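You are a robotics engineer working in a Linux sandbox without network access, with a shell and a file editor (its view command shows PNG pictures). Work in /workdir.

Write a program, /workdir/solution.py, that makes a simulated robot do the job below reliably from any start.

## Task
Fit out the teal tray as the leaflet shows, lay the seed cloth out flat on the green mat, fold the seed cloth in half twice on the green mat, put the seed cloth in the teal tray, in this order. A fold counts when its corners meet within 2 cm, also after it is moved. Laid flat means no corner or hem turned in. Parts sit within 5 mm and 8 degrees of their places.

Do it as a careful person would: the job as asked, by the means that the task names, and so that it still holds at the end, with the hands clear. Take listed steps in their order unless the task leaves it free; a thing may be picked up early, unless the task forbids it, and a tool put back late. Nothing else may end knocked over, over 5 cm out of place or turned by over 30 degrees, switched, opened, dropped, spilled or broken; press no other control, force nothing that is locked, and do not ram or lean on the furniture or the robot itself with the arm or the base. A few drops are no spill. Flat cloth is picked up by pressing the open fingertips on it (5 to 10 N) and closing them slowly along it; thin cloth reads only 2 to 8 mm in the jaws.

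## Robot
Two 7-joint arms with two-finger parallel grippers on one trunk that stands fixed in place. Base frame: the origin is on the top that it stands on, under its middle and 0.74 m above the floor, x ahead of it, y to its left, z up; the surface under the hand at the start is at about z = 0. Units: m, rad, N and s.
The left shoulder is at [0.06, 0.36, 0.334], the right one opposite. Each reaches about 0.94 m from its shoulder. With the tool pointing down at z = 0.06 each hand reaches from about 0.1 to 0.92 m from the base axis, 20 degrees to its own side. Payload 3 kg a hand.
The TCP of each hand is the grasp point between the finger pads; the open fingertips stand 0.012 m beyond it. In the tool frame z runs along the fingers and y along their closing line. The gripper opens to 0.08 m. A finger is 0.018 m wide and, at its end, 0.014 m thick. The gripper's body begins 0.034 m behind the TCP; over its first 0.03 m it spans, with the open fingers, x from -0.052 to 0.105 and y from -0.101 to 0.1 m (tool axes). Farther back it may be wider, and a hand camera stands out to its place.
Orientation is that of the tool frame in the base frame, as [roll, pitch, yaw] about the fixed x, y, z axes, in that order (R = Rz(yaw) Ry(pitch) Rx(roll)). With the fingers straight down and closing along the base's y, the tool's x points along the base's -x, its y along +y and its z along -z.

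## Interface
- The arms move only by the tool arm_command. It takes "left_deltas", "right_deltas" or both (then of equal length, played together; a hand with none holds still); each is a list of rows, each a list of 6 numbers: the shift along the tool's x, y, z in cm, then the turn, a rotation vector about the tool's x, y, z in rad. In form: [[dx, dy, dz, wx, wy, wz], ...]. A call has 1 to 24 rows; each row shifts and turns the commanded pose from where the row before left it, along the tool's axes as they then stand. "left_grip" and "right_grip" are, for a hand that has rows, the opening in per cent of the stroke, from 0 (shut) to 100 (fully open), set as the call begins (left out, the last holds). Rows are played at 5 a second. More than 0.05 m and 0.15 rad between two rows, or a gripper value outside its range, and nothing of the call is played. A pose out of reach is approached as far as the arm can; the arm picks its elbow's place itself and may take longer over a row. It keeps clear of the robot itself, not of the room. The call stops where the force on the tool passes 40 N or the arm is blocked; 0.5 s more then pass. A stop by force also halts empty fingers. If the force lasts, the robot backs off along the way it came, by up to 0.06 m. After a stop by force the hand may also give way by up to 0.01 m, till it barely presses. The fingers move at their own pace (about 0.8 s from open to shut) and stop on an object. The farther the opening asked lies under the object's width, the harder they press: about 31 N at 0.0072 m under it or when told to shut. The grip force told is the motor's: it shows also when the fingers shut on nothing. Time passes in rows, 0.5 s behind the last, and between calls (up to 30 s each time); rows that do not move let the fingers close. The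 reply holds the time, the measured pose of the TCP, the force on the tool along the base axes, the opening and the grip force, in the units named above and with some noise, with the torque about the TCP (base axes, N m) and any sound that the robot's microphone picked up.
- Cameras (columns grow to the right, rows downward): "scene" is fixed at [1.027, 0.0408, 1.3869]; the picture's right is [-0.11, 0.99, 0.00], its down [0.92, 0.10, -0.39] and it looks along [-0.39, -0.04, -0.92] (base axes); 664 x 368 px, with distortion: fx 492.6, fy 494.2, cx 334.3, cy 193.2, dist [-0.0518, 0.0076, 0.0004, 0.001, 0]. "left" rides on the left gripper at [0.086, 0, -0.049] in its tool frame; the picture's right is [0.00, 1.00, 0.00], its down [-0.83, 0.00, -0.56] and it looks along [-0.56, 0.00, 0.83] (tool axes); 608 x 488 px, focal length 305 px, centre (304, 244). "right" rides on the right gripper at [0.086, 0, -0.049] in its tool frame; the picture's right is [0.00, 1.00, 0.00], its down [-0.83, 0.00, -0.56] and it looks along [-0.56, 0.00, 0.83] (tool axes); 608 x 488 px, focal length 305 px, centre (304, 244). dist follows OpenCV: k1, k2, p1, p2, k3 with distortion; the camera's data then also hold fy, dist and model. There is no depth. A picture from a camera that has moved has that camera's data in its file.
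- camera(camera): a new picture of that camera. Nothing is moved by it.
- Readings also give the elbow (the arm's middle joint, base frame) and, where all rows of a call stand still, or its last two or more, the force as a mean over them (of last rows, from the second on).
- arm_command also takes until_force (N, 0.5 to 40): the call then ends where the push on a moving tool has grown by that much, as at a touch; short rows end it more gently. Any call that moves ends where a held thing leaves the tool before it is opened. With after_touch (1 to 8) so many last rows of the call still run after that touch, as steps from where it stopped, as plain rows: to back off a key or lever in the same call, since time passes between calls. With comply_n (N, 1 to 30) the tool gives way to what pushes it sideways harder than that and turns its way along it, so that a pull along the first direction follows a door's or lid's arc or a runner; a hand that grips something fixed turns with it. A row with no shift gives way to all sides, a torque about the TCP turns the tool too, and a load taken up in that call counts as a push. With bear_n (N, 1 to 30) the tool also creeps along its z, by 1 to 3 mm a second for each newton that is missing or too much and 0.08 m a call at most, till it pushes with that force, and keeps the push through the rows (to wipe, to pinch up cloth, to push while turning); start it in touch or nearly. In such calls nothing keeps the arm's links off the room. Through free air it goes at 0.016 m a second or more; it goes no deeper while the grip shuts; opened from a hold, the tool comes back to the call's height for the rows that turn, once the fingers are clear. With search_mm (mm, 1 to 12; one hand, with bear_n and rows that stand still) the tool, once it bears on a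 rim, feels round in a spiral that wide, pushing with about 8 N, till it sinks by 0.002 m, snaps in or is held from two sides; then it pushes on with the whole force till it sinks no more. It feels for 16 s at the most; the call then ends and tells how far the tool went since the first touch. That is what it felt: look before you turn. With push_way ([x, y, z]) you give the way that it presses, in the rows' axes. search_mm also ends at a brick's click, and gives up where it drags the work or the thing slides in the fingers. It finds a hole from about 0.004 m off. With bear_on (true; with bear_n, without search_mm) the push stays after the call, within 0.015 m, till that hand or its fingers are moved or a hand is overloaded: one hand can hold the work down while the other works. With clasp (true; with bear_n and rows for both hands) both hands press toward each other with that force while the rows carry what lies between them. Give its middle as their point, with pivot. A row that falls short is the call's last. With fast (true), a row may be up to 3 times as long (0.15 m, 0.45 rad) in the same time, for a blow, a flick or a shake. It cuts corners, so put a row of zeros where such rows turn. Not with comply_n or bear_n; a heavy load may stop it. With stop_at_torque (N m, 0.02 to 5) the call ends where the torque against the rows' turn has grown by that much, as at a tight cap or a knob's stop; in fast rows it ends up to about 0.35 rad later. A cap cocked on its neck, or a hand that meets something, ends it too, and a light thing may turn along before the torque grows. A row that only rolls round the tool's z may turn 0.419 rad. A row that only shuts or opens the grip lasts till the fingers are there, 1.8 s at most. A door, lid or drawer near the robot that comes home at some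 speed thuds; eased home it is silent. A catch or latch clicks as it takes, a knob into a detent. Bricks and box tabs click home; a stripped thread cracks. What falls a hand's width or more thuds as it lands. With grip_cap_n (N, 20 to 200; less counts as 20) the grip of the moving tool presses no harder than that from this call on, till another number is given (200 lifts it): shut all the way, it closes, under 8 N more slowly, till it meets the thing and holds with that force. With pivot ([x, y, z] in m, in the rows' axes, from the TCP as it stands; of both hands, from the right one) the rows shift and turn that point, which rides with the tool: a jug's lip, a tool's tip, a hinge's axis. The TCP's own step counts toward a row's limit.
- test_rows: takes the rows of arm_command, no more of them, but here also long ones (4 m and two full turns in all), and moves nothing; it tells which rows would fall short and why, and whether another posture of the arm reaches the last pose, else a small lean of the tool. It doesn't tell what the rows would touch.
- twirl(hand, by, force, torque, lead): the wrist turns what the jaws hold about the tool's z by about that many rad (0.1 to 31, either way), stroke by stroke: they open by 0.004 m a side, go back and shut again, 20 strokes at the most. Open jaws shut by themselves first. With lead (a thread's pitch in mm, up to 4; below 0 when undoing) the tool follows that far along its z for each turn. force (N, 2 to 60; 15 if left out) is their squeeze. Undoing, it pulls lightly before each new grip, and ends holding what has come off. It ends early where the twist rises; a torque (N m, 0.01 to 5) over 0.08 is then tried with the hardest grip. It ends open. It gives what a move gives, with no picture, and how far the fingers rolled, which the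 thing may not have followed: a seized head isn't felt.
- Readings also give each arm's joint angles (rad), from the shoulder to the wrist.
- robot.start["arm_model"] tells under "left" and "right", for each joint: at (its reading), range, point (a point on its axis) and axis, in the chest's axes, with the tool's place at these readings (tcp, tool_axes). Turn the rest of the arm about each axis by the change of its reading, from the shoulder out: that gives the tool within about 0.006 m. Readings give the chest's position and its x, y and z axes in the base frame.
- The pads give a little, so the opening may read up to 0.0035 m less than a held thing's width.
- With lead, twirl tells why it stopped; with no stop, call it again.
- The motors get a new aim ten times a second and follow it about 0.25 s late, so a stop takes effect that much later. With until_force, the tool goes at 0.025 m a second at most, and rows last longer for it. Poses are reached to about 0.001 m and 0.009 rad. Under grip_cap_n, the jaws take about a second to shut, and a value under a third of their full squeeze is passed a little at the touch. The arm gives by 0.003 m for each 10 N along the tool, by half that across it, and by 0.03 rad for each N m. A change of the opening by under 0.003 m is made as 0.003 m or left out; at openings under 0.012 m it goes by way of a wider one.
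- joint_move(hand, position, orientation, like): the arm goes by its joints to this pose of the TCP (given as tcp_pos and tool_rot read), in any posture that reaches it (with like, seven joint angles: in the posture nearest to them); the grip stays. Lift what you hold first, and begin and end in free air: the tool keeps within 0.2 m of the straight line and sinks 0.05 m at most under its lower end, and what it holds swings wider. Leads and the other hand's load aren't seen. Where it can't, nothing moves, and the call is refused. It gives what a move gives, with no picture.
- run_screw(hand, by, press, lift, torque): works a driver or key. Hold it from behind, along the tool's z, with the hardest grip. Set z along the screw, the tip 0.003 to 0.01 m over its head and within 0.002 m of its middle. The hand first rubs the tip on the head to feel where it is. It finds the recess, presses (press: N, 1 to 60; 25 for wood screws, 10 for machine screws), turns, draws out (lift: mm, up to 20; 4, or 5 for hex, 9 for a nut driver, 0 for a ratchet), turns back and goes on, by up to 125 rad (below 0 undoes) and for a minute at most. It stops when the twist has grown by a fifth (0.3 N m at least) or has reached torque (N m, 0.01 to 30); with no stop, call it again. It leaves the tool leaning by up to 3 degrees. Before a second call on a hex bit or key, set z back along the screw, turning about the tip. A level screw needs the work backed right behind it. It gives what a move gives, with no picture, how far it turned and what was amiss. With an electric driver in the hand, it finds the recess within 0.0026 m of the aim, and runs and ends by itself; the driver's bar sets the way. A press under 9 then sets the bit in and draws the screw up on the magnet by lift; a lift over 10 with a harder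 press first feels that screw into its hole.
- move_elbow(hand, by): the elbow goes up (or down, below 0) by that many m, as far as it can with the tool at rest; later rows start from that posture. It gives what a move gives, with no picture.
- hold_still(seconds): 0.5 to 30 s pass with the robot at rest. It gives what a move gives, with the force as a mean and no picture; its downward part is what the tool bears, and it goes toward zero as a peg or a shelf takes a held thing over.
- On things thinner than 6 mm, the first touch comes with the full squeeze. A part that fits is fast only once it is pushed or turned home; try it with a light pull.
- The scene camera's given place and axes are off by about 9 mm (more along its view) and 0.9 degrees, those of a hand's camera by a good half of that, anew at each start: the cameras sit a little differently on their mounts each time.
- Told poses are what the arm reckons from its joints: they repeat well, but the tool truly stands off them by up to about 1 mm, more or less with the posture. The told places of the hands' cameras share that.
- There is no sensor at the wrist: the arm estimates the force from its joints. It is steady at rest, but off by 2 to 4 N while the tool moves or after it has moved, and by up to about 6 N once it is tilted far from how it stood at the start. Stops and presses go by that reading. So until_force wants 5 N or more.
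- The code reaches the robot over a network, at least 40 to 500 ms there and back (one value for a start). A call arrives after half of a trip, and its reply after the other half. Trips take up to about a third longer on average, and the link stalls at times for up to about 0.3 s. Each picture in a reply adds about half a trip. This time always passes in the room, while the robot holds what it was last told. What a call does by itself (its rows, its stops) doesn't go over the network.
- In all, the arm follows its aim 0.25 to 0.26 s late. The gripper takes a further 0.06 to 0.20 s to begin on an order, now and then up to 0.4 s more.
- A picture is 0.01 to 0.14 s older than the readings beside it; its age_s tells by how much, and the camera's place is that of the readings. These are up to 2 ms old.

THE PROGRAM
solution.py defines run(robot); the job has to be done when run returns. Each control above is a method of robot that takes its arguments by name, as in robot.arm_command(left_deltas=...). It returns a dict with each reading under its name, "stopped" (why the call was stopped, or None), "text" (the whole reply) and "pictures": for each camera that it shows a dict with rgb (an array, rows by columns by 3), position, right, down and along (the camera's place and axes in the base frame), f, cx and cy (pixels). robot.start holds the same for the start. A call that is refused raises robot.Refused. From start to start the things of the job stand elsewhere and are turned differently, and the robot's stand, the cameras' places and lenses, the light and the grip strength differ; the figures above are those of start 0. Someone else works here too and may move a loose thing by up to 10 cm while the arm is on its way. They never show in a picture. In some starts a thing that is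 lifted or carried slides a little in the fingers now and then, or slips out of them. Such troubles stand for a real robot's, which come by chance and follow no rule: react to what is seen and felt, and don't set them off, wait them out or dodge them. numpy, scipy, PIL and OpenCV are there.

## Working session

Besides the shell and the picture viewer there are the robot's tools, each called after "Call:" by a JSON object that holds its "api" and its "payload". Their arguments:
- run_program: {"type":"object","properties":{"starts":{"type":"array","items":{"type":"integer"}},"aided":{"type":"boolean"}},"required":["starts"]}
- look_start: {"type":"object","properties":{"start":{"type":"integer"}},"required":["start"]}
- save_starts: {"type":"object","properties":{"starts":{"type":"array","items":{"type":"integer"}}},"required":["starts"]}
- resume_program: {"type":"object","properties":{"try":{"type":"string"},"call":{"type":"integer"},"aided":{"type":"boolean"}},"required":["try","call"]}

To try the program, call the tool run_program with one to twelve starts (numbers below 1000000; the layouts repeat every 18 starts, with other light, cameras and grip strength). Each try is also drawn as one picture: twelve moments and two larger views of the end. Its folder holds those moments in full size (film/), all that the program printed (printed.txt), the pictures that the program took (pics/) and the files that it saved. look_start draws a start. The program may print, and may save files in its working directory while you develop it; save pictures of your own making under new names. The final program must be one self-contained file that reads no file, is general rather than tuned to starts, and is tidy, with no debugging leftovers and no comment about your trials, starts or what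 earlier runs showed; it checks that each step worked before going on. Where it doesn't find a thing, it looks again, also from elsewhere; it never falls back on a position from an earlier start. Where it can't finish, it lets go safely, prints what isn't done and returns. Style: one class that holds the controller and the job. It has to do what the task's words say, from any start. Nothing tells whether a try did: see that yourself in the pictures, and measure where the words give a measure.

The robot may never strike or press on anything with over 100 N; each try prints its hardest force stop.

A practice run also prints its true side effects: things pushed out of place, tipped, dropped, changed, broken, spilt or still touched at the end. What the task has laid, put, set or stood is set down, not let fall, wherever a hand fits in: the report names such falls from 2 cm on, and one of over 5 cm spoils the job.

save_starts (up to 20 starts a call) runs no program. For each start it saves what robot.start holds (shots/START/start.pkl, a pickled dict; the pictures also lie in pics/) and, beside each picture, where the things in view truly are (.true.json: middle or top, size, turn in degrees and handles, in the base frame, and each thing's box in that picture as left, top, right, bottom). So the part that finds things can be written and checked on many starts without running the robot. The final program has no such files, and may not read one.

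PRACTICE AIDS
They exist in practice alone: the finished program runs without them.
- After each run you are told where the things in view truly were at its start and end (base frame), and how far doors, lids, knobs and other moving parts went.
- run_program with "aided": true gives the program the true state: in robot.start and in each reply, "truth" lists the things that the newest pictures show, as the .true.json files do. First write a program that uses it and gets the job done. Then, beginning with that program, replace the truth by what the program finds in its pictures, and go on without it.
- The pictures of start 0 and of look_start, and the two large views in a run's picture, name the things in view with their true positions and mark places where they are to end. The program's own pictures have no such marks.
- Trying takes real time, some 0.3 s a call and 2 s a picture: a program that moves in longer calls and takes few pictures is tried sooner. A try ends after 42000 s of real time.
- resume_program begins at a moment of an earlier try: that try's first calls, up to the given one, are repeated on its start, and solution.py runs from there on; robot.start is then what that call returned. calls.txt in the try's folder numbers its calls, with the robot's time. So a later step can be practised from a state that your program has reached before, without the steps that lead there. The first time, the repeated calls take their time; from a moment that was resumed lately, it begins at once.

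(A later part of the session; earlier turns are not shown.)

```bash
cd /workdir; cat src/d_cloth_vision.py src/g_cloth.py
```

```text
# ---------------------------------------------------------------- the cloth

def pale_mask(rgb):
    """Cream cloth and paper, as against the grey table, the mat, wood and the tray."""
    red, blue = chroma(rgb, 1.0)
    bright = cv2.GaussianBlur(rgb, (0, 0), 1.0).min(-1) > 232
    return (bright | ((blue - red > 0.07) & (blue - red < 0.34))) & (red < 0.08)


def locate_leaflet(views, mat):
    """The line of the leaflet's foot, as its outward normal and its distance along that, or None."""
    grid = table_grid(mat[:2] + [-0.36, -0.26], mat[:2] + [-0.08, 0.26], 0.002)
    falls = []
    for view in views:
        light = hide_fingers(view, np.log(cv2.GaussianBlur(view.rgb[..., 0], (0, 0), 1.0) + 4))
        light = sample(light, project(view, at(grid, 0.0)), np.nan)
        falls.append(np.clip((light[:-4] - light[4:]) / 0.15, -1, 1))
    fall = np.nan_to_num(np.fmin.reduce(falls))
    points = grid[2:-2]
    off_mat_edge = np.abs((points - mat[:2]) @ way(mat[2]) + mat[3] / 2) > 0.007
    points, fall = points[(fall > 0.3) & off_mat_edge], fall[(fall > 0.3) & off_mat_edge]
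    lines = []
    for angle in np.radians(np.arange(-35, 35.1, 0.5)):
        votes = np.convolve(np.histogram(points @ way(angle), 250, (0.1, 0.6), weights=fall)[0], np.ones(4), "same")
        lines.append((votes.max(), angle, 0.104 + 0.002 * votes.argmax()))
    votes, angle, depth = max(lines)
    return SimpleNamespace(normal=way(angle), depth=depth) if votes > 200 else None


def cloth_outline(views, mat, leaflet, beyond=None):
    """The outline of the cloth on the table, anticlockwise in 2 mm steps, or None.

    With beyond, a point and a direction, only the part that lies ahead of that point counts.
    """
    grid = table_grid(mat[:2] - [0.26, 0.32], mat[:2] + [0.22, 0.32], 0.001)
    on_mat = np.abs((grid - mat[:2]) @ turned(mat[2])[:2, :2]).max(-1) < mat[3] / 2 - 0.003
    maps = []
    for view in views:
        pixels = project(view, at(grid, 0.002))
        smooth = cv2.GaussianBlur(view.rgb, (0, 0), 0.7)
        redness = hide_fingers(view, (smooth[..., 0] + 4) / (smooth[..., 1] + 4))
        over_mat = np.clip((sample(redness, pixels, np.nan) - 0.80) / 0.24, 0, 1)
        over_table = sample(hide_fingers(view, pale_mask(view.rgb)), pixels, np.nan)
        maps.append(np.where(on_mat, over_mat, over_table))
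    maps = np.array(maps)
    cloth = (np.nan_to_num(maps, nan=1.0).min(0) > 0.5) & np.isfinite(maps).any(0)
    if leaflet is not None:
        cloth &= grid @ leaflet.normal > leaflet.depth + 0.004
    if beyond is not None:
        cloth &= (grid - beyond[0]) @ beyond[1] > 0
    cloth = cv2.morphologyEx(cloth.astype(np.uint8), cv2.MORPH_CLOSE, np.ones((3, 3)))
    cloth = cv2.morphologyEx(cloth, cv2.MORPH_OPEN, np.ones((4, 4)), anchor=(1, 1))
    count, labels = cv2.connectedComponents(cloth)
    if count < 2:
        return None
    edge = contour_of(labels == 1 + np.bincount(labels[on_mat], minlength=count)[1:].argmax(), grid)
    if abs(area_of(edge)) < 0.002:
        return None
    edge = edge if area_of(edge) > 0 else edge[::-1]
    edge = np.mean([np.roll(edge, k, 0) for k in (-1, 0, 1)], 0)
    run = np.append(0, np.cumsum(np.linalg.norm(np.roll(edge, -1, 0) - edge, axis=1)))
    steps = np.linspace(0, run[-1], round(run[-1] / 0.002), endpoint=False)
    return np.column_stack([np.interp(steps, run, np.append(edge[:, k], edge[0, k])) for k in (0, 1)])


def inner_angles(edge, span):
    ahead, behind = np.roll(edge, -span, 0) - edge, np.roll(edge, span, 0) - edge
    return np.degrees(np.arctan2(cross(ahead, behind), (ahead * behind).sum(1)) % (2 * np.pi))


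def cloth_tips(edge):
    """The outline's pointed places, each with how much it looks like a free corner of the cloth."""
    fine, coarse = inner_angles(edge, 8), inner_angles(edge, 17)
    mean = 0.6 * fine + 0.4 * coarse
    lowest = np.min([np.roll(mean, k) for k in range(-9, 10)], 0)
    tips = []
    for k in np.flatnonzero((mean <= lowest) & (mean < 158)):
        inward = unit(unit(edge[(k + 14) % len(edge)] - edge[k]) + unit(edge[k - 14] - edge[k]))
        square = np.exp(-((fine[k] - 96) / 16) ** 2 - ((coarse[k] - 92) / 13) ** 2)
        sharp = 0.45 / (1 + np.exp((min(fine[k], coarse[k]) - 100) / 8))
        tips.append(SimpleNamespace(index=k, point=edge[k], inward=inward, angle=mean[k],
                                    corner=max(square, sharp, 0.03)))
    return tips


def hem_between(edge, a, b):
    """How far the outline strays from the straight line between two of its tips."""
    if (b.index - a.index) % len(edge) > len(edge) / 2:
        a, b = b, a
    part = np.roll(edge, -a.index, 0)[:(b.index - a.index) % len(edge) + 1]
    return np.abs(cross(unit(b.point - a.point), part - a.point)).max()




def four_corners(edge):
    """The corners of a roughly rectangular outline, anticlockwise."""
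    turn = np.radians(cv2.minAreaRect(edge.astype(np.float32))[2])
    return np.array([edge[np.argmax(edge @ way(turn + (k + 0.5) * np.pi / 2))] for k in range(4)])


def shape_of(edge):
    """An outline as a quadrangle: its sides, its bluntest corner and its deepest dent."""
    corners = four_corners(edge)
    sides = np.roll(corners, -1, 0) - corners
    inside = np.min([cross(unit(side), edge - corner) for corner, side in zip(corners, sides)], 0)
    angles = inner_angles(edge, 8)[[np.argmin(np.linalg.norm(edge - corner, axis=1)) for corner in corners]]
    return SimpleNamespace(corners=corners, sides=np.linalg.norm(sides, axis=1), bluntest=angles.max(),
                           dent=inside.max(), bulge=-inside.min(), area=area_of(edge) / CLOTH ** 2)


def lies_flat(edge):
    shape = shape_of(edge)
    return shape.area > 0.94 and shape.sides.min() > 0.94 * CLOTH and shape.bluntest < 120 and shape.dent < 0.012


def end_of(corners, direction):
    """The two corners that lie farthest in a direction, the left one first."""
    pair = corners[np.argsort(corners @ direction)[2:]]
    return pair[np.argsort(-pair @ left_of(direction))]


def chord(edge, point, direction):
    """How far the cloth reaches from a point of its outline, up to 6 cm."""
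    polygon = edge.astype(np.float32)
    return next((d for d in np.arange(0.008, 0.06, 0.002)
                 if cv2.pointPolygonTest(polygon, tuple(map(float, point + d * direction)), False) < 0), 0.06)


def pair_worth(edge, a, b, held):
    """How much stretching the cloth between two tips promises, given where it was last let go.

    The best is two neighbouring corners, the next best a corner and a far point of its hem. The
    tip that trailed last is a corner, and the line to it from a single held point a diagonal.
    """
    span = np.linalg.norm(a.point - b.point)
    if not 0.13 < span < 1.07 * CLOTH:
        return 0.0
    corner, was_held, aside = [a.corner, b.corner], [False, False], 1.0
    if len(held):
        away = np.linalg.norm(edge - held[0], axis=1) if len(held) == 1 else np.abs(cross(unit(held[0] - held[1]), edge - held[1]))
        for k, tip in enumerate((a, b)):
            trailing = np.clip(1 - (away.max() - away[tip.index]) / 0.06, 0, 1)
            was_held[k] = away[tip.index] < 0.045
            corner[k] = 0.6 * corner[k] if was_held[k] else max(corner[k], 0.9 * trailing * (tip.angle < 125))
        if len(held) == 1:
            axis = unit(edge[away.argmax()] - held[0])
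            aside = np.clip(max(abs(cross(axis, tip.point - held[0])) for tip in (a, b)) / 0.08, 0.1, 1)
    straight = np.exp(-(hem_between(edge, a, b) / 0.018) ** 2)
    neighbours = corner[0] * corner[1] * np.exp(-((span - CLOTH) / 0.05) ** 2)
    worth = min(span / CLOTH, 1) * (0.25 + max(corner)) * (0.55 + 0.45 * straight) + neighbours + 0.3 * min(corner)
    return worth * aside * (0.3 if all(was_held) else 1.0)

    # ------------------------------------------------------------ handling the cloth

    def watch_pose(self, hand):
        return camera_pose(self.mat[:2] + [0.0, 0.2 * SIDE[hand]], 0.41, -SIDE[hand] * np.pi / 2, -0.05)

    def rest_pose(self, hand):
        return pose(self.mat[:2] + [-0.05, 0.38 * SIDE[hand]], 0.3, -SIDE[hand] * np.pi / 2)

    def see_cloth(self):
        self.move({hand: self.watch_pose(hand) for hand in HANDS}, opening=STROKE)
        views = [self.look(hand) for hand in HANDS]
        self.leaflet = locate_leaflet(views, self.mat) or self.leaflet
        edge = cloth_outline(views, self.mat, self.leaflet)
        if edge is None:
            raise Trouble("the cloth was not found")
        return edge

    def can_pinch(self, hand, grip):
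        on_table = np.abs(grip.pose[1] - self.mat[1]) < 0.2 and grip.pose[0] < self.mat[0] + 0.21
        return on_table and in_reach(hand, grip.pose) and self.room_at(grip.pose, grip.opening) > 0.003

    def grips_at(self, hand, edge, tip):
        """The ways in which a hand can pinch a tip of the cloth, each with a cost."""
        grips = []
        for sign in (1, -1):
            near, hem, far = edge[(tip.index + sign * np.array([4, 10, 22])) % len(edge)]
            inward = sign * left_of(unit(far - near))
            width = chord(edge, hem, inward)
            for yaw in heading(far - near) + np.pi * np.arange(-2, 3):
                grips.append((0.0, hem_grip(hem, inward, yaw) if width > 0.03 else
                              straddle_grip(hem + inward * width / 2, yaw, 0.046)))
        for yaw in heading(tip.inward) + np.pi * np.arange(-2, 3):
            grips.append((0.5 * (tip.angle > 75), straddle_grip(tip.point + 0.022 * tip.inward, yaw, 0.046)))
        return [(cost + sum(0.6 for p in self.misses if np.linalg.norm((p - grip.pose)[:4] * [1, 1, 0, 0.03]) < 0.012), grip)
                for cost, grip in grips if self.can_pinch(hand, grip)]

    def pinch(self, grips):
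        """Press the open fingertips on the cloth, close them, and lift a little."""
        idle = {hand: [self.rest_pose(hand)] * 2 for hand in HANDS if hand not in grips}
        openings = {hand + "_grip": 100 * grip.opening / STROKE for hand, grip in grips.items()}
        self.move({**idle, **{hand: [raised(grip.pose, 0.15), raised(grip.pose, 0.025)] for hand, grip in grips.items()}},
                  **openings)
        self.move({hand: grip.pose for hand, grip in grips.items()}, step=0.013)
        self.stay(grips, 5, bear_n=8)
        LOG('pressed', self)
        self.move({hand: shifted(self.aim[hand], grip.follow) for hand, grip in grips.items()},
                  step=0.012, rest=2, opening=0.0, bear_n=8)
        LOG('pinch', self)
        self.move({hand: raised(self.aim[hand], 0.012) for hand in grips}, opening=0.0, rest=1)
        LOG('lifted', self)
        missed = [grip.pose for hand, grip in grips.items() if not self.holds(hand)]
        if missed:
            self.misses += missed
            self.let_go(grips)
        return not missed

    def let_go(self, hands):
        self.stay(hands, 1, opening=0.04)
        self.move({hand: raised(self.aim[hand], 0.1) for hand in hands})

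    def smooth_down(self, hands, ahead, layers):
        """Let go of a hem that was laid down moving ahead, and stroke it flat with the rear finger."""
        opening, lean = 0.03, 0.3
        self.stay(hands, 1, opening=opening)
        SNAP(self, 'open', hands)
        paths = {}
        for hand in hands:
            start = self.aim[hand]
            tilted = pose((0, 0), 0, start[3], 0, lean * np.sign(cross(way(start[3]), ahead)))
            tips = finger_points(tilted, opening)
            heel = tips[np.argsort(tips[:, 2])[:2]].mean(0)
            paths[hand] = [shifted(raised(tilted, layers * LAYER + z - heel[2]), start[:2] + s * ahead - heel[:2])
                           for s, z in ((-0.022, 0.012), (-0.002, 0.011), (0.014, 0.007), (0.022, 0.003))]
        self.move(paths, step=0.01)
        self.stay(hands, 2, bear_n=6)
        LOG('smoothed', self)
        self.move({hand: [raised(self.aim[hand], 0.03), (raised(self.aim[hand], 0.11)) * [1, 1, 1, 1, 0, 0]] for hand in hands})

    # ------------------------------------------------------------ laying the cloth flat

    def choose_tip(self, edge):
        """The grip for one hand on the tip that sticks out most."""
        options = [(cost - 12 * np.linalg.norm(tip.point - edge.mean(0)) - 4 * tip.point[0] + 0.01 * tip.angle
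                    + 0.4 * (way(grip.pose[3]) @ tip.inward < 0) + 0.1 * abs(grip.pose[3] + SIDE[hand] * 2.3)
                    - SIDE[hand] * self.mat[1], hand, grip)
                   for tip in cloth_tips(edge) for hand in HANDS for cost, grip in self.grips_at(hand, edge, tip)]
        if not options:
            raise Trouble("no part of the cloth can be reached")
        _, hand, grip = min(options, key=lambda option: option[0])
        return {hand: grip}

    def choose_pair(self, edge, held):
        """The grips for both hands on the most promising two tips, or None."""
        pairs = [(pair_worth(edge, a, b, held), a, b) for a, b in combinations(cloth_tips(edge), 2)]
        best, choice = 0.25, None
        for worth, a, b in sorted(pairs, key=lambda pair: -pair[0]):
            for on_left, on_right in ((a, b), (b, a)) if worth > best else ():
                swing = wrap(np.pi / 2 - heading(on_left.point - on_right.point))
                for (cost_l, left), (cost_r, right) in product(self.grips_at("left", edge, on_left),
                                                               self.grips_at("right", edge, on_right)):
                    askew = abs(left.pose[3] + swing + np.pi / 2) + abs(right.pose[3] + swing - np.pi / 2)
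                    score = worth - 0.3 * (cost_l + cost_r) - 0.07 * askew - 0.03 * abs(swing)
                    if score > best and abs(swing) < 2.0 and min(
                            gap_between(shifted(left.pose, k * left.follow), shifted(right.pose, k * right.follow))
                            for k in (0, 1)) > 0.015:
                        best, choice = score, {"left": left, "right": right}
        return choice

    def trail(self, hand):
        """Let the cloth hang from one hand, and trail it across the mat; returns where it was let go."""
        side, mat = SIDE[hand], self.mat[:2]
        other = "right" if hand == "left" else "left"
        yaw = -side * 2.3
        self.move({other: self.rest_pose(other)})
        start = mat + [-0.17, -0.17 * side]
        start = shoulder(hand) + unit(start - shoulder(hand)) * min(np.linalg.norm(start - shoulder(hand)), 0.64)
        end = mat + [0.16, 0.15 * side]
        self.carry({hand: [raised(self.aim[hand], 0.04), pose(mat + [-0.05, 0.0], 0.32, yaw), pose(start, 0.44, yaw)]}, rest=3)
        self.carry({hand: [pose(end + 0.15 * (start - end), 0.05, yaw), pose(end, 0.028, yaw)]}, step=0.03)
        self.let_go([hand])
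        return [end]

    def spread(self):
        """Let the cloth hang taut between both hands, and trail it across the mat; returns where it was let go."""
        left, right = self.aim["left"], self.aim["right"]
        middle, span = (left[:2] + right[:2]) / 2, np.linalg.norm(left[:2] - right[:2])
        start = heading(left - right)
        swing = wrap(np.pi / 2 - start)
        askew = {hand: np.clip(self.aim[hand][3] + swing + SIDE[hand] * np.pi / 2, -1.5, 1.5) for hand in HANDS}

        def line(ahead, z, width, share):
            return {hand: pose(self.mat[:2] + [ahead, SIDE[hand] * width / 2], z,
                               share * askew[hand] - SIDE[hand] * np.pi / 2) for hand in HANDS}

        share = next((k for k in (1.0, 0.7, 0.4) if gap_between(*line(0.0, 0.4, span, k).values()) > 0.03), 0.0)
        top = line(-0.12, 0.40, span, share)
        self.carry({hand: [pose(middle + k * (self.mat[:2] + [-0.12, 0.0] - middle) + SIDE[hand] * span / 2 * way(start + k * swing),
                                0.03 + 0.37 * k ** 0.7, self.aim[hand][3] + k * (top[hand][3] - self.aim[hand][3]))
                           for k in (0.03, 0.25, 0.5, 0.75, 1.0)] for hand in HANDS})
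        LOG('up', self)
        self.carry(line(-0.12, 0.40, CLOTH + 0.02, share), step=0.01, until_force=5)
        LOG('stretched', self)
        span = self.aim["left"][1] - self.aim["right"][1] - 0.006
        if span > CLOTH + 0.008:
            raise Slip("the hands hold opposite corners")
        self.carry(line(-0.245, 0.40, span, share), step=0.025, rest=3)
        self.carry({hand: [line(ahead, z, span, share)[hand] for ahead, z in ((-0.235, 0.392), (-0.215, 0.375), (0.11, 0.045))]
                    for hand in HANDS}, step=0.03)
        self.carry(line(0.168, 0.024, span, share), step=0.015)
        LOG('laid', self)
        held = [self.aim[hand][:2] for hand in HANDS]
        if span > CLOTH - 0.07 and share * max(map(abs, askew.values())) < 0.6:
            self.smooth_down(HANDS, way(0.0), 1)
        else:
            self.let_go(HANDS)
        return held

    def lay_flat(self):
        """Open the cloth out pass by pass; returns its outline once it lies flat."""
        held, areas = [], []
        for _ in range(9):
            edge = self.see_cloth()
            if lies_flat(edge):
                SHOW(self, edge, {}, 'FLAT')
                return edge
            areas.append(area_of(edge) / CLOTH ** 2)
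            stuck = len(areas) > 2 and max(areas[-3:]) < min(0.65, areas[-3] + 0.05)
            grips = self.choose_pair(edge, held) if areas[-1] > 0.19 and not stuck else None
            grips = grips or self.choose_tip(edge)
            SHOW(self, edge, {h: g.pose for h, g in grips.items()})
            if not self.pinch(grips):
                continue
            self.misses = []
            try:
                held = self.spread() if len(grips) == 2 else self.trail(*grips)
            except Slip:
                LOG('slip', self)
                held = self.recover_cloth()
            if len(held) < 2:
                areas = []
        raise Trouble("the cloth would not lie flat")

    def recover_cloth(self):
        """After a slip, trail the cloth out with a hand that still holds it."""
        holding = sorted((hand for hand in HANDS if self.holds(hand) and self.width(hand) < 0.02), key=self.width)
        if holding:
            self.stay([hand for hand in HANDS if hand != holding[0]], 1, opening=STROKE)
            try:
                return self.trail(holding[0])
            except Slip:
                pass
        self.let_go(HANDS)
        return []

    # ------------------------------------------------------------ folding the cloth

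    def fold(self, edge, hands, direction, layers):
        """Carry the cloth's end over to its other end, with a hand at each corner or one in the middle."""
        corners = four_corners(edge)
        near, far = end_of(corners, -direction)[::-1], end_of(corners, direction)
        across = unit(near[0] - near[1])
        ahead, length = -left_of(across), np.linalg.norm(far.mean(0) - near.mean(0))
        width = np.linalg.norm(near[0] - near[1])
        if len(hands) == 2:
            offsets = {hand: SIDE[hand] * np.sign(across[1]) * (width / 2 - 0.022) for hand in hands}
            yaws = {hand: wrap(heading(across) + SIDE[hand] * np.pi / 2, np.pi) - SIDE[hand] * np.pi / 2 for hand in hands}
        else:
            offsets, yaws = {hands[0]: 0.0}, {hands[0]: wrap(heading(across), np.pi) - SIDE[hands[0]] * np.pi}
        grips = {}
        for hand in hands:
            spot = near.mean(0) + offsets[hand] * across
            hem = edge[np.linalg.norm(edge - spot, axis=1) < 0.014]
            grips[hand] = hem_grip(spot + ahead * np.median((hem - spot) @ ahead) if len(hem) else spot, ahead, yaws[hand])
        SHOW(self, edge, {h: g.pose for h, g in grips.items()}, 'fold')
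        if not self.pinch(grips):
            return False
        SNAP(self, 'pinched', hands)

        def over(end, s, height):
            turn = wrap(heading(end[0] - end[1]) - heading(across))
            side = unit(end[0] - end[1])
            return {hand: pose(end.mean(0) + offsets[hand] * side - s * left_of(side), TIP + height, yaws[hand] + turn)
                    for hand in hands}

        stops = [over(near, HEM_DEPTH + 0.024, 0.03), over((near + far) / 2, -0.008, length / 2 - HEM_DEPTH - 0.008),
                 over(far, -HEM_DEPTH - 0.05, 0.058)]
        self.carry({hand: [stop[hand] for stop in stops] for hand in hands}, step=0.02, rest=2)
        far = self.see_end(hands, far, ahead)
        SNAP(self, 'look', hands)
        stops = [over(far, -HEM_DEPTH - 0.015, 0.026), over(far, -HEM_DEPTH + 0.006, 2 * layers * LAYER + 0.008)]
        self.carry({hand: [stop[hand] for stop in stops] for hand in hands}, step=0.01, rest=1)
        LOG('over', self)
        self.smooth_down(hands, ahead, 2 * layers)
        return True

    def see_end(self, hands, corners, ahead):
        """Where the corners ahead of the holding hands lie now."""
        found = corners.copy()
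        for hand in hands:
            edge = cloth_outline([self.look(hand)], self.mat, self.leaflet, (self.aim[hand][:2] + 0.03 * ahead, ahead))
            for k, sign in enumerate((1, -1)):
                if edge is not None and np.linalg.norm(corners[k] - self.aim[hand][:2]) < 0.2:
                    seen = edge[np.argmax(edge @ (ahead + sign * left_of(ahead)))]
                    if np.linalg.norm(seen - corners[k]) < 0.04:
                        found[k] = seen
        NOTE('ends', np.round(corners * 1000).tolist(), np.round(found * 1000).tolist())
        return found

    def stow(self, edge):
        """Take the folded cloth by its four corners, and trail it into the tray."""
        hand = "left"
        corners = four_corners(edge)
        corner = corners[np.argmin(corners @ [1, 1])]
        inward = unit(corners.mean(0) - corner)
        grip = straddle_grip(corner + 0.032 * inward, heading(inward) - np.pi, 0.075)
        SHOW(self, edge, {hand: grip.pose}, 'stow')
        if not self.pinch({hand: grip}):
            return False
        SNAP(self, 'pinched', [hand, 'scene'])
        ahead, reach = way(self.tray[2] - np.pi / 4), np.linalg.norm(corners.mean(0) - corner)
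        start = self.aim[hand]

        def in_tray(s, height):
            return pose(self.tray[:2] + s * ahead, TIP + 0.016 + height, heading(ahead))

        self.carry({hand: [shifted(raised(start, 0.1), 0.06 * inward), shifted(raised(start, 0.25), 0.14 * inward),
                           in_tray(-reach - 0.05, 0.25)]}, step=0.03, rest=4)
        SNAP(self, 'hang', [hand, 'scene'])
        self.carry({hand: [in_tray(-reach - 0.02, 2 * reach - 0.02), in_tray(reach - 0.065, 0.025), in_tray(reach - 0.032, 0.008)]}, step=0.02)
        LOG('stowed', self)
        self.stay([hand], 1, opening=0.06)
        self.move({hand: raised(self.aim[hand], 0.15)})
        return True
```

```bash
cd /workdir; cat dev/x9.py; cat dev/tools.py; cat dev/mont.py; cat dev/last.sh; ls runs; cat runs/031_start0/log.txt | cut -c1-170 | head -120
```

```text
def spread_of(job):
    c = np.array(TRUE(job)[0]['own_corners']); d = np.linalg.norm(c[:, None] - c, axis=-1)
    NOTE('   dist', np.round(d[np.triu_indices(4, 1)] * 1000).astype(int))
def C(job, tag): job.look('left'); NOTE('  ', tag, np.round(np.array(TRUE(job)[0]['own_corners']) * 1000).astype(int).tolist(), TRUE(job)[0]['top_z']); spread_of(job)

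def slow_pinch(job, P, opening, force=8):
    hands = list(P)
    job.move({h: [raised(P[h], 0.12), raised(P[h], 0.025)] for h in hands}, opening=opening)
    job.move(P, step=0.013); job.stay(hands, 5, bear_n=force); LOG('pressed', job)
    for k in range(1, 5): job.stay(hands, 1, opening=opening - 0.004 * k, bear_n=force)
    job.stay(hands, 3, opening=0.0, bear_n=force); LOG('pinch', job)
    job.move({h: raised(job.aim[h], 0.012) for h in hands}, opening=0.0, rest=1); LOG('lifted', job)
    return all(job.holds(h) for h in hands)

def halve(job, edge, facing, lay, sign, centre, pitch, opening, roll, low):
    c = four_corners(edge); along = way(facing + np.pi / 2)
    l, r = end_of(c, along).mean(0), end_of(c, -along).mean(0)
    facing = heading(l - r) - np.pi / 2; half = max(np.linalg.norm(l - r) / 2 - 0.02, 0.058)
    def line(mid, th, z, r=0, extra=0):
        return {h: pose(mid + SIDE[h] * (half + extra) * way(th + np.pi / 2), z, th - SIDE[h] * np.pi / 2, pitch, -SIDE[h] * sign * r) for h in HANDS}
    def go(*stops, **k): job.carry({h: [s[h] for s in stops] for h in HANDS}, **k)
    job.move(line((l + r) / 2, facing, 0.22, 0, 0.05))
    if not slow_pinch(job, line((l + r) / 2, facing, 0.024), opening, 9): return False
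    SNAP(job, 'pinched')
    half = np.linalg.norm((job.aim['left'] - job.aim['right'])[:2]) / 2
    L = CLOTH / 2 - opening / 2
    Q = lambda s, z, r=0: line(centre + sign * (s + CLOTH / 4 - opening / 2) * way(lay), lay, TIP + z, r)
    go(line((l + r) / 2, facing, TIP + L + 0.015), step=0.02, rest=2)
    D = DRAG
    go(Q(-L - D - 0.02, L + 0.03), step=0.02, rest=4); C(job, 'hang')
    go(Q(-L - D - 0.005, L + 0.02, 0.15 * roll), Q(-D - 0.04, 0.065, roll), step=0.02); C(job, '60')
    go(Q(-D / 2 - 0.01, 0.055, roll), step=0.02); C(job, '55')
    go(Q(-0.01, low, roll), step=0.02); C(job, 'low')
    LOG('laid', job); SNAP(job, 'laid', ['right', 'scene'])
    job.move(Q(0, low, roll), opening=0.03, rest=2); SNAP(job, 'open'); C(job, 'open')
    job.move({h: [Q(0.035, low + 0.03, roll)[h], line(centre, lay, 0.2, 0, 0.05)[h]] for h in HANDS}, step=0.03)
    return True

def run(robot):
    job = RESUME(robot)
    edge = job.see_cloth()
    if FIRST:
        if not halve(job, edge, 0, np.pi / 4, 1, job.mat[:2] + [0.01, 0], 0.0, 0.04, 0.0, 0.008): return
        edge = job.see_cloth(); SHOW(job, edge); spread_of(job)
    if not halve(job, edge, -np.pi / 4, LAY, SIGN, job.mat[:2] + [0.0, 0], 0.2, 0.04, ROLL, LOW): return
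    edge = job.see_cloth(); SHOW(job, edge); spread_of(job)
import json, cv2, numpy as np, glob, pickle
def load(path):
    path = path.replace('.png', '')
    d = json.load(open(path + '.json'))
    d = {k: np.array(v) if isinstance(v, list) else v for k, v in d.items()}
    d['rgb'] = cv2.imread(path + '.png')[..., ::-1].copy()
    return d
def truth(i):
    out = []; seen = set()
    for c in ['scene', 'right', 'left']:
        for t in json.load(open(f'/workdir/shots/{i%18}/pics/000_{c}.true.json'))['things']:
            t.pop('box', None); k = json.dumps(t)
            if k not in seen: seen.add(k); out.append(t)
    return out
def mat_y(i):
    return {0:.005,1:.005,2:.055,3:.005,4:.055,5:-.095,6:.005,7:-.095,8:.005,9:.005,10:.055,11:.055,12:-.095,13:.005,14:.005,15:.005,16:.005,17:.055}[i%18]
def tile(ims, cols):
    H=max(i.shape[0] for i in ims);W=max(i.shape[1] for i in ims)
    rows=(len(ims)+cols-1)//cols
    M=np.zeros((rows*H,cols*W,3),np.uint8)
    for k,i in enumerate(ims):
        if i.ndim==2: i=np.dstack([i]*3)
        M[k//cols*H:k//cols*H+i.shape[0],k%cols*W:k%cols*W+i.shape[1]]=i
    return M
def save(name, rgb): cv2.imwrite(name, np.ascontiguousarray(rgb[..., ::-1]) if rgb.ndim==3 else rgb)
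def pics(run, cam=''):
    return sorted((f for f in glob.glob(f'/workdir/runs/{run}/pics/*{cam}.png') if '/000_' not in f), key=lambda f: int(f.split('/')[-1].split('_')[0]))
def source():
    g = {}
    exec(''.join(open(f).read() for f in sorted(glob.glob('/workdir/src/*.py'))), g)
    return g
def views(n, run='029'):
    d = pickle.load(open(f'/workdir/runs/{run}_start{n}/views.pkl', 'rb'))
    for v in d['views']: v.rgb = v.rgb.astype(np.float32)
    return d
import sys,cv2,numpy as np
out=sys.argv[1]; cols=int(sys.argv[2]); sc=float(sys.argv[3])
ims=[]
for f in sys.argv[4:]:
    i=cv2.imread(f)
    i=cv2.resize(i,None,fx=sc,fy=sc,interpolation=cv2.INTER_CUBIC if sc>1 else cv2.INTER_AREA)
    cv2.putText(i,'/'.join(f.split('/')[-3:]).replace('/pics','').replace('.png',''),(3,14),0,0.5,(0,0,255),1)
    ims.append(i)
H=max(i.shape[0] for i in ims);W=max(i.shape[1] for i in ims)
rows=(len(ims)+cols-1)//cols
M=np.zeros((rows*H,cols*W,3),np.uint8)
for k,i in enumerate(ims): M[k//cols*H:k//cols*H+i.shape[0],k%cols*W:k%cols*W+i.shape[1]]=i
cv2.imwrite(out,M)
#!/bin/bash
cd /workdir; R=${3:-$(ls -d runs/* | tail -1)}; echo $R; cut -c1-130 $R/log.txt | grep -v "shape"; tail -3 $R/printed.txt; rm -f v/a.png v/b.png
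ls $R/snap_*.png >/dev/null 2>&1 && python3 dev/mont.py v/a.png ${1:-3} ${2:-0.6} $R/snap_*.png
ls $R/show_*.png >/dev/null 2>&1 && python3 dev/mont.py v/b.png 4 0.9 $R/show_*.png
python3 - <<'P'
import cv2,os,numpy as np
ims=[cv2.imread(f) for f in ('/workdir/v/a.png','/workdir/v/b.png') if os.path.exists(f)]
if ims:
    W=max(i.shape[1] for i in ims); cv2.imwrite('/workdir/v/c.png',np.vstack([np.pad(i,((0,0),(0,W-i.shape[1]),(0,0))) for i in ims]))
P
date
003_start0
004_start0
005_start0
005_start2
005_start3
005_start5
006_start0
006_start1
006_start10
006_start12
006_start17
006_start3
006_start4
006_start5
006_start6
006_start7
006_start8
006_start9
007_start0
007_start1
007_start10
007_start3
007_start4
007_start5
007_start7
007_start9
008_start4
009_start4
010_start4
011_start4
012_start4
013_start4
014_start4
015_start0
015_start1
015_start10
015_start3
015_start4
015_start5
015_start7
015_start9
016_start10
017_start10
018_start10
019_start10
020_start10
021_start10
022_start10
023_start10
024_start10
025_start10
026_start10
027_start10
028_start10
029_start0
029_start1
029_start10
029_start12
029_start17
029_start3
029_start4
029_start5
029_start6
029_start7
029_start8
029_start9
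030_start0
030_start4
031_start0
031_start4
  17.9 round board [ 0.508 -0.316  0.004 -0.019] rt19
   tray [519.  325.2] 3.6 ([0.519, 0.325, 0.016], 94.0)
     lath [ 540. -289.   20.] [-1.  1.  1.] None
     lath [ 463. -450.   10.] [40. -4. -3.] None
     lath [ 538. -343.   19.] [-1. -0. -7.] None
     lath [ 482. -206.    8.] [ -3.  -1. -24.] None
   hover right [ 1.3  1.  -7.9] 0.64 bite 9.0 open 46 s 0
  37.3 lowered   r [ 541 -288   30] F[0 0 2] w46.1 g0 |  rt31
  38.5 shut      r [ 541 -288   30] F[0 0 2] w23.2 g30 |  rt32
  40.6 lifted    r [ 541 -288   97] F[0 0 1] w23.2 g31 |  rt35
   stage [0.509 0.14  0.006 0.    0.    0.   ] [0.509 0.14  0.016 0.    0.    0.   ]
  47.9 lowered   r [508 140  15] F[0 1 2] w23.2 g31 |  rt42
   hover left [ 0.6 -0.3 -9.8] 0.67 bite 9.0 open 46 s 40
  64.9 lowered   l [470 140  15] F[0 1 1] w46.1 g0 |  rt53
  66.6 shut      l [470 140  15] F[0 1 1] w23.2 g31 |  rt55
  68.7 lifted    l [469 141  83] F[-1  1 -2] w23.2 g31 |  rt57
   tray [519.6 325.3] 3.6 ([0.519, 0.325, 0.016], 94.0)
   in hand [ 42.2  -0.  -13.2  -8.7   4.    0. ] 1.0
   stayed [-4.2  0.5 16.3] 0.85
  79.1 lowered   l [472 400  21] F[-1  0  0] w23.2 g31 |  rt70
   short -2.3
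  91.1 round board [ 0.508 -0.316  0.004 -0.019] rt85
   tray [518.2 326.1] 3.3 ([0.519, 0.326, 0.016], 94.0)
     lath [ 463. -450.   10.] [40. -4. -6.] None
     lath [513. 404.   8.] [4. 1. 6.] 0.078
     lath [ 539. -343.   19.] [-1.  0. -7.] None
     lath [ 484. -206.    6.] [-2.  1. 25.] None
   hover right [ 1.9  1.3 -5.5] 0.59 bite 9.0 open 46 s -30
 110.5 lowered   r [ 570 -343   29] F[0 0 1] w46.1 g0 |  rt97
 111.7 shut      r [ 569 -343   29] F[0 0 1] w23.2 g31 |  rt98
 113.8 lifted    r [ 569 -343   97] F[0 0 0] w23.2 g31 |  rt100
   stage [0.539 0.17  0.006 0.    0.    0.   ] [0.569 0.17  0.016 0.    0.    0.   ]
 121.5 lowered   r [568 170  16] F[-1 -2  1] w23.2 g31 |  rt108
   hover left [-1.3 -0.8 11.1] 0.74 bite 9.0 open 46 s 40
 141.2 lowered   l [578 169  16] F[0 0 2] w45.9 g0 |  rt121
 142.9 shut      l [578 169  16] F[0 1 1] w23.2 g31 |  rt123
 145.0 lifted    l [578 170  84] F[ 0  0 -3] w23.2 g31 |  rt125
   tray [519.  326.3] 3.5 ([0.519, 0.326, 0.016], 94.0)
   in hand [40.6  0.1 -9.9 -7.2  5.7  0. ] 0.64
   stayed [-0.   0.4 12.5] 0.52
 160.3 lowered   l [477 349  20] F[-1  1  3] w23.2 g31 | stopped in row 9 (left hand): the force on the tool changed by as much as was asked; the commanded pose now li rt
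   short -0.1
 172.3 round board [ 0.508 -0.315  0.004 -0.019] rt156
   tray [518.2 326.4] 3.4 ([0.519, 0.326, 0.016], 94.0)
     lath [ 463. -449.   10.] [40. -4. -2.] None
     lath [510. 404.   9.] [ 3. -1.  5.] 0.078
     lath [514. 351.   9.] [ 3. -1. -3.] 0.026
     lath [ 484. -206.    6.] [-2.  1. 26.] None
   hover right [-2.5 -2.9 -3.5] 0.97 bite 9.0 open 46 s 15
 191.9 lowered   r [ 448 -460   18] F[-2 -1  2] w46.1 g0 |  rt168
 193.6 shut      r [ 448 -460   18] F[-1 -1  3] w23.2 g31 |  rt170
 195.7 lifted    r [ 448 -460   87] F[-1 -1  0] w23.2 g30 |  rt172
   stage [0.524 0.14  0.006 0.    0.    0.   ] [0.509 0.14  0.016 0.    0.    0.   ]
 204.9 lowered   r [510 142  17] F[1 0 1] w23.2 g31 |  rt183
   hover left [ 4.3  1.2 -4. ] 0.7 bite 9.0 open 46 s 40
 222.1 lowered   l [488 140  16] F[-1  0  2] w45.6 g0 |  rt194
 223.8 shut      l [488 140  16] F[-1  0  1] w23.2 g31 |  rt196
 225.9 lifted    l [489 141  84] F[-2  1 -1] w23.2 g30 |  rt198
   tray [518.6 326.4] 3.4 ([0.519, 0.326, 0.016], 94.0)
   in hand [39.4  0.7 -7.8 -1.1 -0.8  0. ] 0.64
   stayed [ -0.    0.1 -13.9] 0.62
 236.6 lowered   l [482 297  20] F[0 2 3] w23.2 g31 | stopped in row 8 (left hand): the force on the tool changed by as much as was asked; the commanded pose now li rt211
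   short 2.0
 249.6 round board [ 0.508 -0.315  0.004 -0.019] rt225
   tray [518.3 326. ] 3.4 ([0.519, 0.326, 0.016], 94.0)
     lath [513. 404.   8.] [ 3.  1. -1.] 0.078
     lath [514. 351.   9.] [ 3. -2. -1.] 0.026
     lath [ 484. -206.    7.] [-2.  1. 25.] None
     lath [520. 298.   8.] [  4.   0. -13.] -0.026
TROUBLE no loose lath can be reached
 264.1 round board [ 0.507 -0.315  0.004 -0.019] rt240
   tray [518.2 325.6] 3.4 ([0.519, 0.326, 0.016], 94.0)
     lath [514. 403.   9.] [4. 1. 3.] 0.078
     lath [ 481. -207.   11.] [-2.  0.  8.] None
     lath [521. 299.  11.] [  4.   0. -11.] -0.026
     lath [518. 351.  12.] [ 4. -0. -7.] 0.026
   hover left [ 3.4 -0.8 -2.8] 0.85 bite 7.2 open 46 s 40
 284.3 lowered   l [ 443 -207   22] F[-1  0  2] w46.1 g0 |  rt252
 285.4 shut      l [ 444 -207   25] F[-1  1  4] w23.9 g31 |  rt253
 287.6 lifted    l [ 442 -206   90] F[-1  1 -1] w23.9 g31 |  rt255
   tray [505.5 325.3] 3.8 ([0.519, 0.326, 0.016], 94.0)
   in hand [ 42.6  -0.4  -8.8   0.5 -91.8  -0. ] 0.68
   stayed [ 11.2   0.6 -19.4] 0.7
   tray [505.3 325.5] 2.7 ([0.519, 0.326, 0.016], 94.0)
   in hand [  41.8   -0.2   -3.8    3.3 -157.2   -0. ] 0.64
   stayed [-0.   0.6 13.5] 0.45
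 302.3 lowered   l [469 245  42] F[0 1 0] w23.2 g31 | stopped in row 6 (left hand): the force on the tool changed by as much as was asked; the commanded pose now li rt271
   short 22.2
   tray [518.6 326.1] 3.5 ([0.519, 0.326, 0.016], 94.0)
   in hand [ 34.7  -3.1 -31.8 -41.2 241.8  -0. ] 0.33
   stage [0.524 0.14  0.006 0.    0.    0.   ] [0.484 0.14  0.018 0.    0.    0.   ]
 313.1 lowered   l [484 140  18] F[0 0 2] w23.1 g31 | stopped in row 4 (left hand): the force on the tool changed by as much as was asked; the commanded pose now li rt286
 326.1 round board [ 0.507 -0.316  0.004 -0.018] rt300
   tray [518.5 326.1] 3.4 ([0.519, 0.326, 0.016], 94.0)
     lath [513. 404.   8.] [ 3.  1. -1.] 0.078
     lath [514. 351.   9.] [ 4. -2. -1.] 0.026
     lath [521. 299.   8.] [  4.   0. -12.] -0.026
     lath [523. 142.   6.] [ 0.  0. -3.] None
   hover left [ 1.7 -0.3 -6. ] 0.7 bite 9.0 open 46 s 40
 345.9 lowered   l [485 142  15] F[0 1 0] w46.1 g0 |  rt313
 346.9 shut      l [485 142  15] F[0 0 0] w23.2 g31 |  rt314
 349.0 lifted    l [484 142  84] F[ 0 -1 -1] w23.2 g31 |  rt316
   tray [518.6 326.2] 3.5 ([0.519, 0.326, 0.016], 94.0)
   in hand [ 34.6   0.8  -5.8   0.8 -13.2  -0. ] 0.32
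   stage [ 0.569 -0.16   0.006  0.     0.     0.   ] [ 0.529 -0.16   0.015  0.     0.     0.   ]
 361.6 lowered   l [ 530 -160   15] F[0 0 4] w23.2 g31 |  rt330
 373.7 round board [ 0.508 -0.316  0.004 -0.019] rt345
   tray [518.5 326.3] 3.5 ([0.519, 0.326, 0.016], 94.0)
     lath [510. 403.   9.] [ 3. -2.  1.] 0.078
     lath [514. 351.   9.] [ 4. -1. -1.] 0.026
     lath [ 568. -160.    6.] [0. 0. 9.] None
     lath [521. 299.   8.] [  4.   0. -12.] -0.026
   hover left [ 1.4 -0.2 -3.6] 0.88 bite 9.0 open 46 s 40
 394.5 lowered   l [ 530 -160   17] F[0 0 1] w46.1 g0 |  rt358
 396.1 shut      l [ 530 -160   17] F[0 0 1] w23.2 g31 |  rt359
 398.3 lifted    l [ 529 -159   85] F[-1  0  0] w23.2 g31 |  rt362
   tray [518.7 326.4] 3.4 ([0.519, 0.326, 0.016], 94.0)
   in hand [  31.5   -7.5  -30.1 -105.1  258.    -0. ] 0.37
   stage [0.554 0.155 0.006 0.    0.    0.   ] [0.514 0.155 0.016 0.    0.    0.   ]
 409.9 lowered   l [515 154  17] F[0 0 1] w23.2 g31 | stopped in row 4 (left hand): the force on the tool changed by as much as was asked; the commanded pose now li rt375
```

```bash
cd /workdir; P=runs/031_start0/pics; python3 dev/mont.py v/a.png 3 0.8 $P/056_left.png $P/059_left.png $P/214_left.png $P/216_left.png $P/221_left.png $P/226_left.png; sed -n 120,400p runs/031_start0/log.txt | cut -c1-200 | tail -42; head -60 runs/031_start4/log.txt | cut -c1-150
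```

```text
   hover left [ 1.2  0.9 -6.2] 0.7 bite 9.0 open 46 s 40
 442.9 lowered   l [513 154  16] F[0 0 2] w46.1 g0 |  rt403
 444.1 shut      l [513 154  15] F[0 0 2] w23.2 g31 |  rt403
 446.4 lifted    l [514 155  83] F[ 0  0 -1] w23.2 g31 |  rt406
   tray [518.5 326.7] 3.4 ([0.519, 0.326, 0.016], 94.0)
   in hand [ 35.8  -0.1 -11.5  -5.7 -12.1  -0. ] 0.4
   stage [ 0.569 -0.16   0.006  0.     0.     0.   ] [ 0.529 -0.16   0.015  0.     0.     0.   ]
 458.9 lowered   l [ 529 -160   15] F[0 0 1] w23.2 g31 |  rt421
 472.9 round board [ 0.508 -0.316  0.004 -0.019] rt436
   tray [518.2 326. ] 3.4 ([0.519, 0.326, 0.016], 94.0)
     lath [513. 404.   8.] [ 3.  1. -0.] 0.078
     lath [ 569. -159.    6.] [-0.  0. 10.] None
     lath [514. 351.   9.] [ 3. -2. -2.] 0.026
     lath [518. 298.   8.] [  4.  -1. -12.] -0.026
   hover left [ 0.6 -0.9 -3.5] 0.95 bite 9.0 open 46 s 40
 492.4 lowered   l [539 -83 152] F[0 0 1] w46.1 g0 |  rt448
TROUBLE a lath could not be taken
 504.1 round board [ 0.507 -0.316  0.004 -0.017] rt462
   tray [518.1 325.7] 3.4 ([0.519, 0.326, 0.016], 94.0)
     lath [514. 403.  10.] [4. 0. 4.] 0.078
     lath [517. 351.  11.] [ 4.  0. -7.] 0.026
     lath [521. 298.  10.] [  4.   0. -11.] -0.026
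     lath [ 568. -160.    8.] [-0.  0. -0.] None
   hover left [ 1.7 -0.1 -3.8] 0.6 bite 9.0 open 46 s 40
 526.8 lowered   l [ 530 -161   18] F[-1  0  2] w46.1 g0 |  rt476
 528.4 shut      l [ 530 -161   18] F[-1  0  2] w23.2 g31 |  rt477
 530.5 lifted    l [ 530 -161   86] F[-1  0 -2] w23.2 g31 |  rt479
   tray [518.4 326.7] 3.4 ([0.519, 0.326, 0.016], 94.0)
   in hand [ 39.9   0.9  -6.8  -1.9 -21.1   0. ] 0.54
   stayed [-0.5 -0.  -0. ] 0.9
 542.7 lowered   l [483 245  21] F[0 1 0] w23.2 g31 | stopped in row 8 (left hand): the force on the tool changed by as much as was asked; the commanded pose now li rt494
   short 3.7
 555.4 round board [ 0.508 -0.316  0.004 -0.019] rt509
   tray [518.3 325.1] 3.6 ([0.519, 0.325, 0.016], 94.0)
     lath [513. 403.   8.] [ 4.  1. -0.] 0.078
     lath [514. 350.   9.] [ 4. -1. -1.] 0.026
     lath [520. 298.   8.] [  4.   0. -11.] -0.026
     lath [520. 245.  10.] [ 4. -1. 20.] -0.078
   label [ 370.2 -289.3   74.   -11.4  -49.6    1.5] 0.61 [{'name': 'white seed label', 'centre': [0.371, -0.286, 0.049], 'size': [0.056, 0.002, 0.082], 'yaw': 89.0, 'tilt': 2, 'foot_top_z': [0.008, 0
   label [ 374.3 -269.6   74.  -128.8   50.7 -811.9] 0.46 [{'name': 'white seed label', 'centre': [0.371, -0.286, 0.049], 'size': [0.056, 0.002, 0.082], 'yaw': 89.0, 'tilt': 2, 'foot_top_z': [0.008, 0
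 574.5 lowered   l [ 462 -104  179] F[ 0  1 -1] w79.9 g0 |  rt522
TROUBLE the label could not be taken
  25.4 round board [ 0.529 -0.259  0.004  0.002] rt24
   tray [527.8 373.1] 3.8 ([0.528, 0.372, 0.016], 94.0)
     lath [ 560. -231.   21.] [0. 1. 5.] None
     lath [ 560. -286.   22.] [ 0.  1. -2.] None
     lath [ 577. -147.   13.] [-1. -0. 83.] None
     lath [ 355. -231.    4.] [-86.   0.  25.] None
   hover left [-0.6  0.2 -4.9] 0.65 bite 9.0 open 46 s 40
  49.9 lowered   l [ 519 -230   30] F[-2 -1  0] w46.1 g0 |  rt38
  51.5 shut      l [ 519 -230   30] F[-2 -1  1] w23.0 g37 |  rt40
  54.4 lifted    l [ 519 -230   98] F[-1 -1  0] w23.0 g37 |  rt43
   tray [513.6 372.4] 3.9 ([0.528, 0.372, 0.016], 94.0)
   in hand [ 41.7   0.3 -12.2  -7.5   2.2  -0. ] 1.0
   stayed [ 16.9  -0.2 -13.3] 1.0
   tray [513.5 372.3] 3.8 ([0.528, 0.372, 0.016], 94.0)
   in hand [ 41.2   0.5 -12.4  -7.5   2.2  -0. ] 0.73
   stayed [ 17.3  -0.2 -14.4] 1.0
   tray [513.9 372.5] 3.8 ([0.528, 0.372, 0.016], 94.0)
   in hand [ 41.9   0.9 -12.6  -5.3   5.5  -0. ] 0.83
   stayed [ 16.7  -0.3 -13.8] 1.0
   stage [ 0.54  -0.08   0.006  0.     0.     0.   ] [ 0.5   -0.08   0.015  0.     0.     0.   ]
  88.3 lowered   l [498 -79  14] F[-3  0  5] w23.0 g37 |  rt80
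 106.5 round board [ 0.529 -0.259  0.004  0.002] rt97
   tray [527.8 373.2] 3.8 ([0.528, 0.372, 0.016], 94.0)
     lath [ 560. -285.   21.] [ 0.  0. -5.] None
     lath [ 578. -147.   13.] [-0.  0. 83.] None
     lath [ 356. -231.    3.] [-86.  -0. -10.] None
     lath [539. -79.   6.] [-0. -0.  2.] None
   hover left [0.  1.1 3.6] 0.73 bite 9.0 open 46 s 40
 130.9 lowered   l [499 -78  16] F[-1  0  3] w46.1 g0 |  rt112
 132.5 shut      l [499 -78  16] F[-2  0  2] w23.0 g37 |  rt113
 135.3 lifted    l [498 -78  84] F[ 0 -1 -1] w23.0 g37 |  rt116
   tray [513.7 372.5] 3.9 ([0.528, 0.372, 0.016], 94.0)
   in hand [ 41.5   0.5 -13.8  -5.5  16.9  -0. ] 1.0
   stayed [ 16.8  -0.1 -14.6] 1.0
   tray [513.7 372.4] 3.9 ([0.528, 0.372, 0.016], 94.0)
   in hand [ 41.2   0.4 -15.   -4.3  23.3  -0. ] 0.9
   stayed [ 17.    0.1 -16.3] 0.96
   tray [513.7 372.4] 3.9 ([0.528, 0.372, 0.016], 94.0)
   in hand [ 41.7  -0.2 -15.   -4.9  27.6  -0. ] 0.93
   stayed [ 16.3  -0.2 -13.3] 0.96
   stage [ 0.675  0.1    0.006 -1.571  0.     0.   ] [ 0.675  0.14   0.015 -1.571  0.     0.   ]
 167.9 lowered   l [674 140  16] F[-2  0  1] w23.0 g37 |  rt152
 184.5 round board [ 0.529 -0.259  0.004  0.002] rt168
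   tray [528.2 373.4] 3.8 ([0.528, 0.372, 0.016], 94.0)
     lath [ 560. -285.   21.] [ 0.  0. -5.] None
     lath [ 577. -147.   13.] [-1. -0. 83.] None
     lath [ 355. -231.    3.] [-86.   0.  28.] None
     lath [675.  98.   7.] [-90.  -0.  -6.] None
   hover left [0.4 0.8 1.3] 0.9 bite 9.0 open 46 s 40
 205.7 lowered   l [675 138  17] F[-1  0 -1] w46.1 g0 |  rt182
 207.7 shut      l [675 137  17] F[-2  0 -1] w23.0 g37 |  rt184
 210.6 lifted    l [675 138  86] F[-1 -1 -1] w23.0 g37 |  rt187
   tray [514.2 372.7] 3.9 ([0.528, 0.372, 0.016], 94.0)
   in hand [ 39.5   0.8 -15.1   5.2  22.1  -0. ] 0.8
   stayed [ 17.2  -0.4 -18.4] 0.88
   tray [513.8 372.6] 3.9 ([0.528, 0.372, 0.016], 94.0)
   in hand [ 39.6   0.1 -15.5   4.   24.7  -0. ] 0.93
   stayed [ 17.7  -0.1 -17.4] 0.88
   tray [514.  372.6] 3.9 ([0.528, 0.372, 0.016], 94.0)
   in hand [ 39.4   0.9 -15.3   4.4  25.   -0. ] 0.8
```

View /workdir/v/a.png

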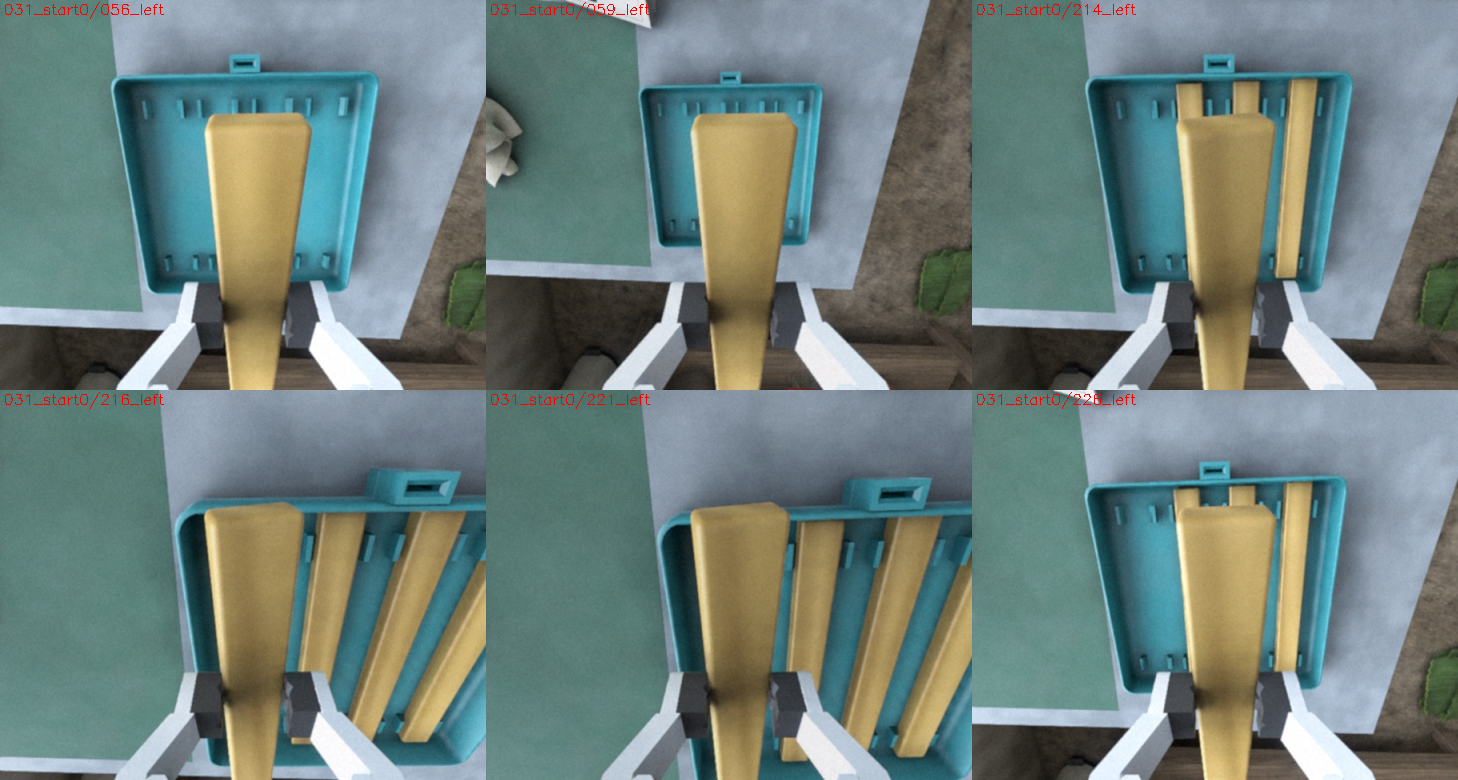

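```bash
cd /workdir; ls runs/031_start0; grep -n -i "short\|block\|near\|limit" runs/031_start0/calls.txt | cut -c1-260 | head; sed -n 1,5p runs/031_start0/calls.txt | cut -c1-300; awk '{print}' runs/031_start0/calls.txt | sed -n 338,350p | cut -c1-420; tail -16 runs/031_start0/calls.txt | cut -c1-420
```

```text
calls.txt
film
film.png
log.txt
pics
printed.txt
solution.py
1 1.3 s arm_command
2 1.4 s camera
3 1.6 s camera
4 4.8 s arm_command
5 4.8 s camera
338 540.4 s arm_command
339 542.7 s arm_command
340 544.1 s arm_command
341 545.5 s arm_command
342 546.7 s arm_command
343 549.0 s arm_command
344 549.0 s camera
345 549.2 s camera
346 552.5 s arm_command
347 552.6 s camera
348 552.7 s camera
349 555.4 s arm_command
350 555.4 s camera
350 555.4 s camera
351 555.6 s camera
352 560.3 s arm_command
353 565.1 s arm_command
354 569.0 s arm_command
355 570.4 s arm_command
356 570.5 s camera
357 571.8 s arm_command
358 571.8 s camera
359 572.7 s arm_command
360 573.7 s arm_command
361 574.5 s arm_command
362 575.2 s arm_command
363 576.6 s arm_command
364 581.0 s arm_command
365 581.1 s camera
```

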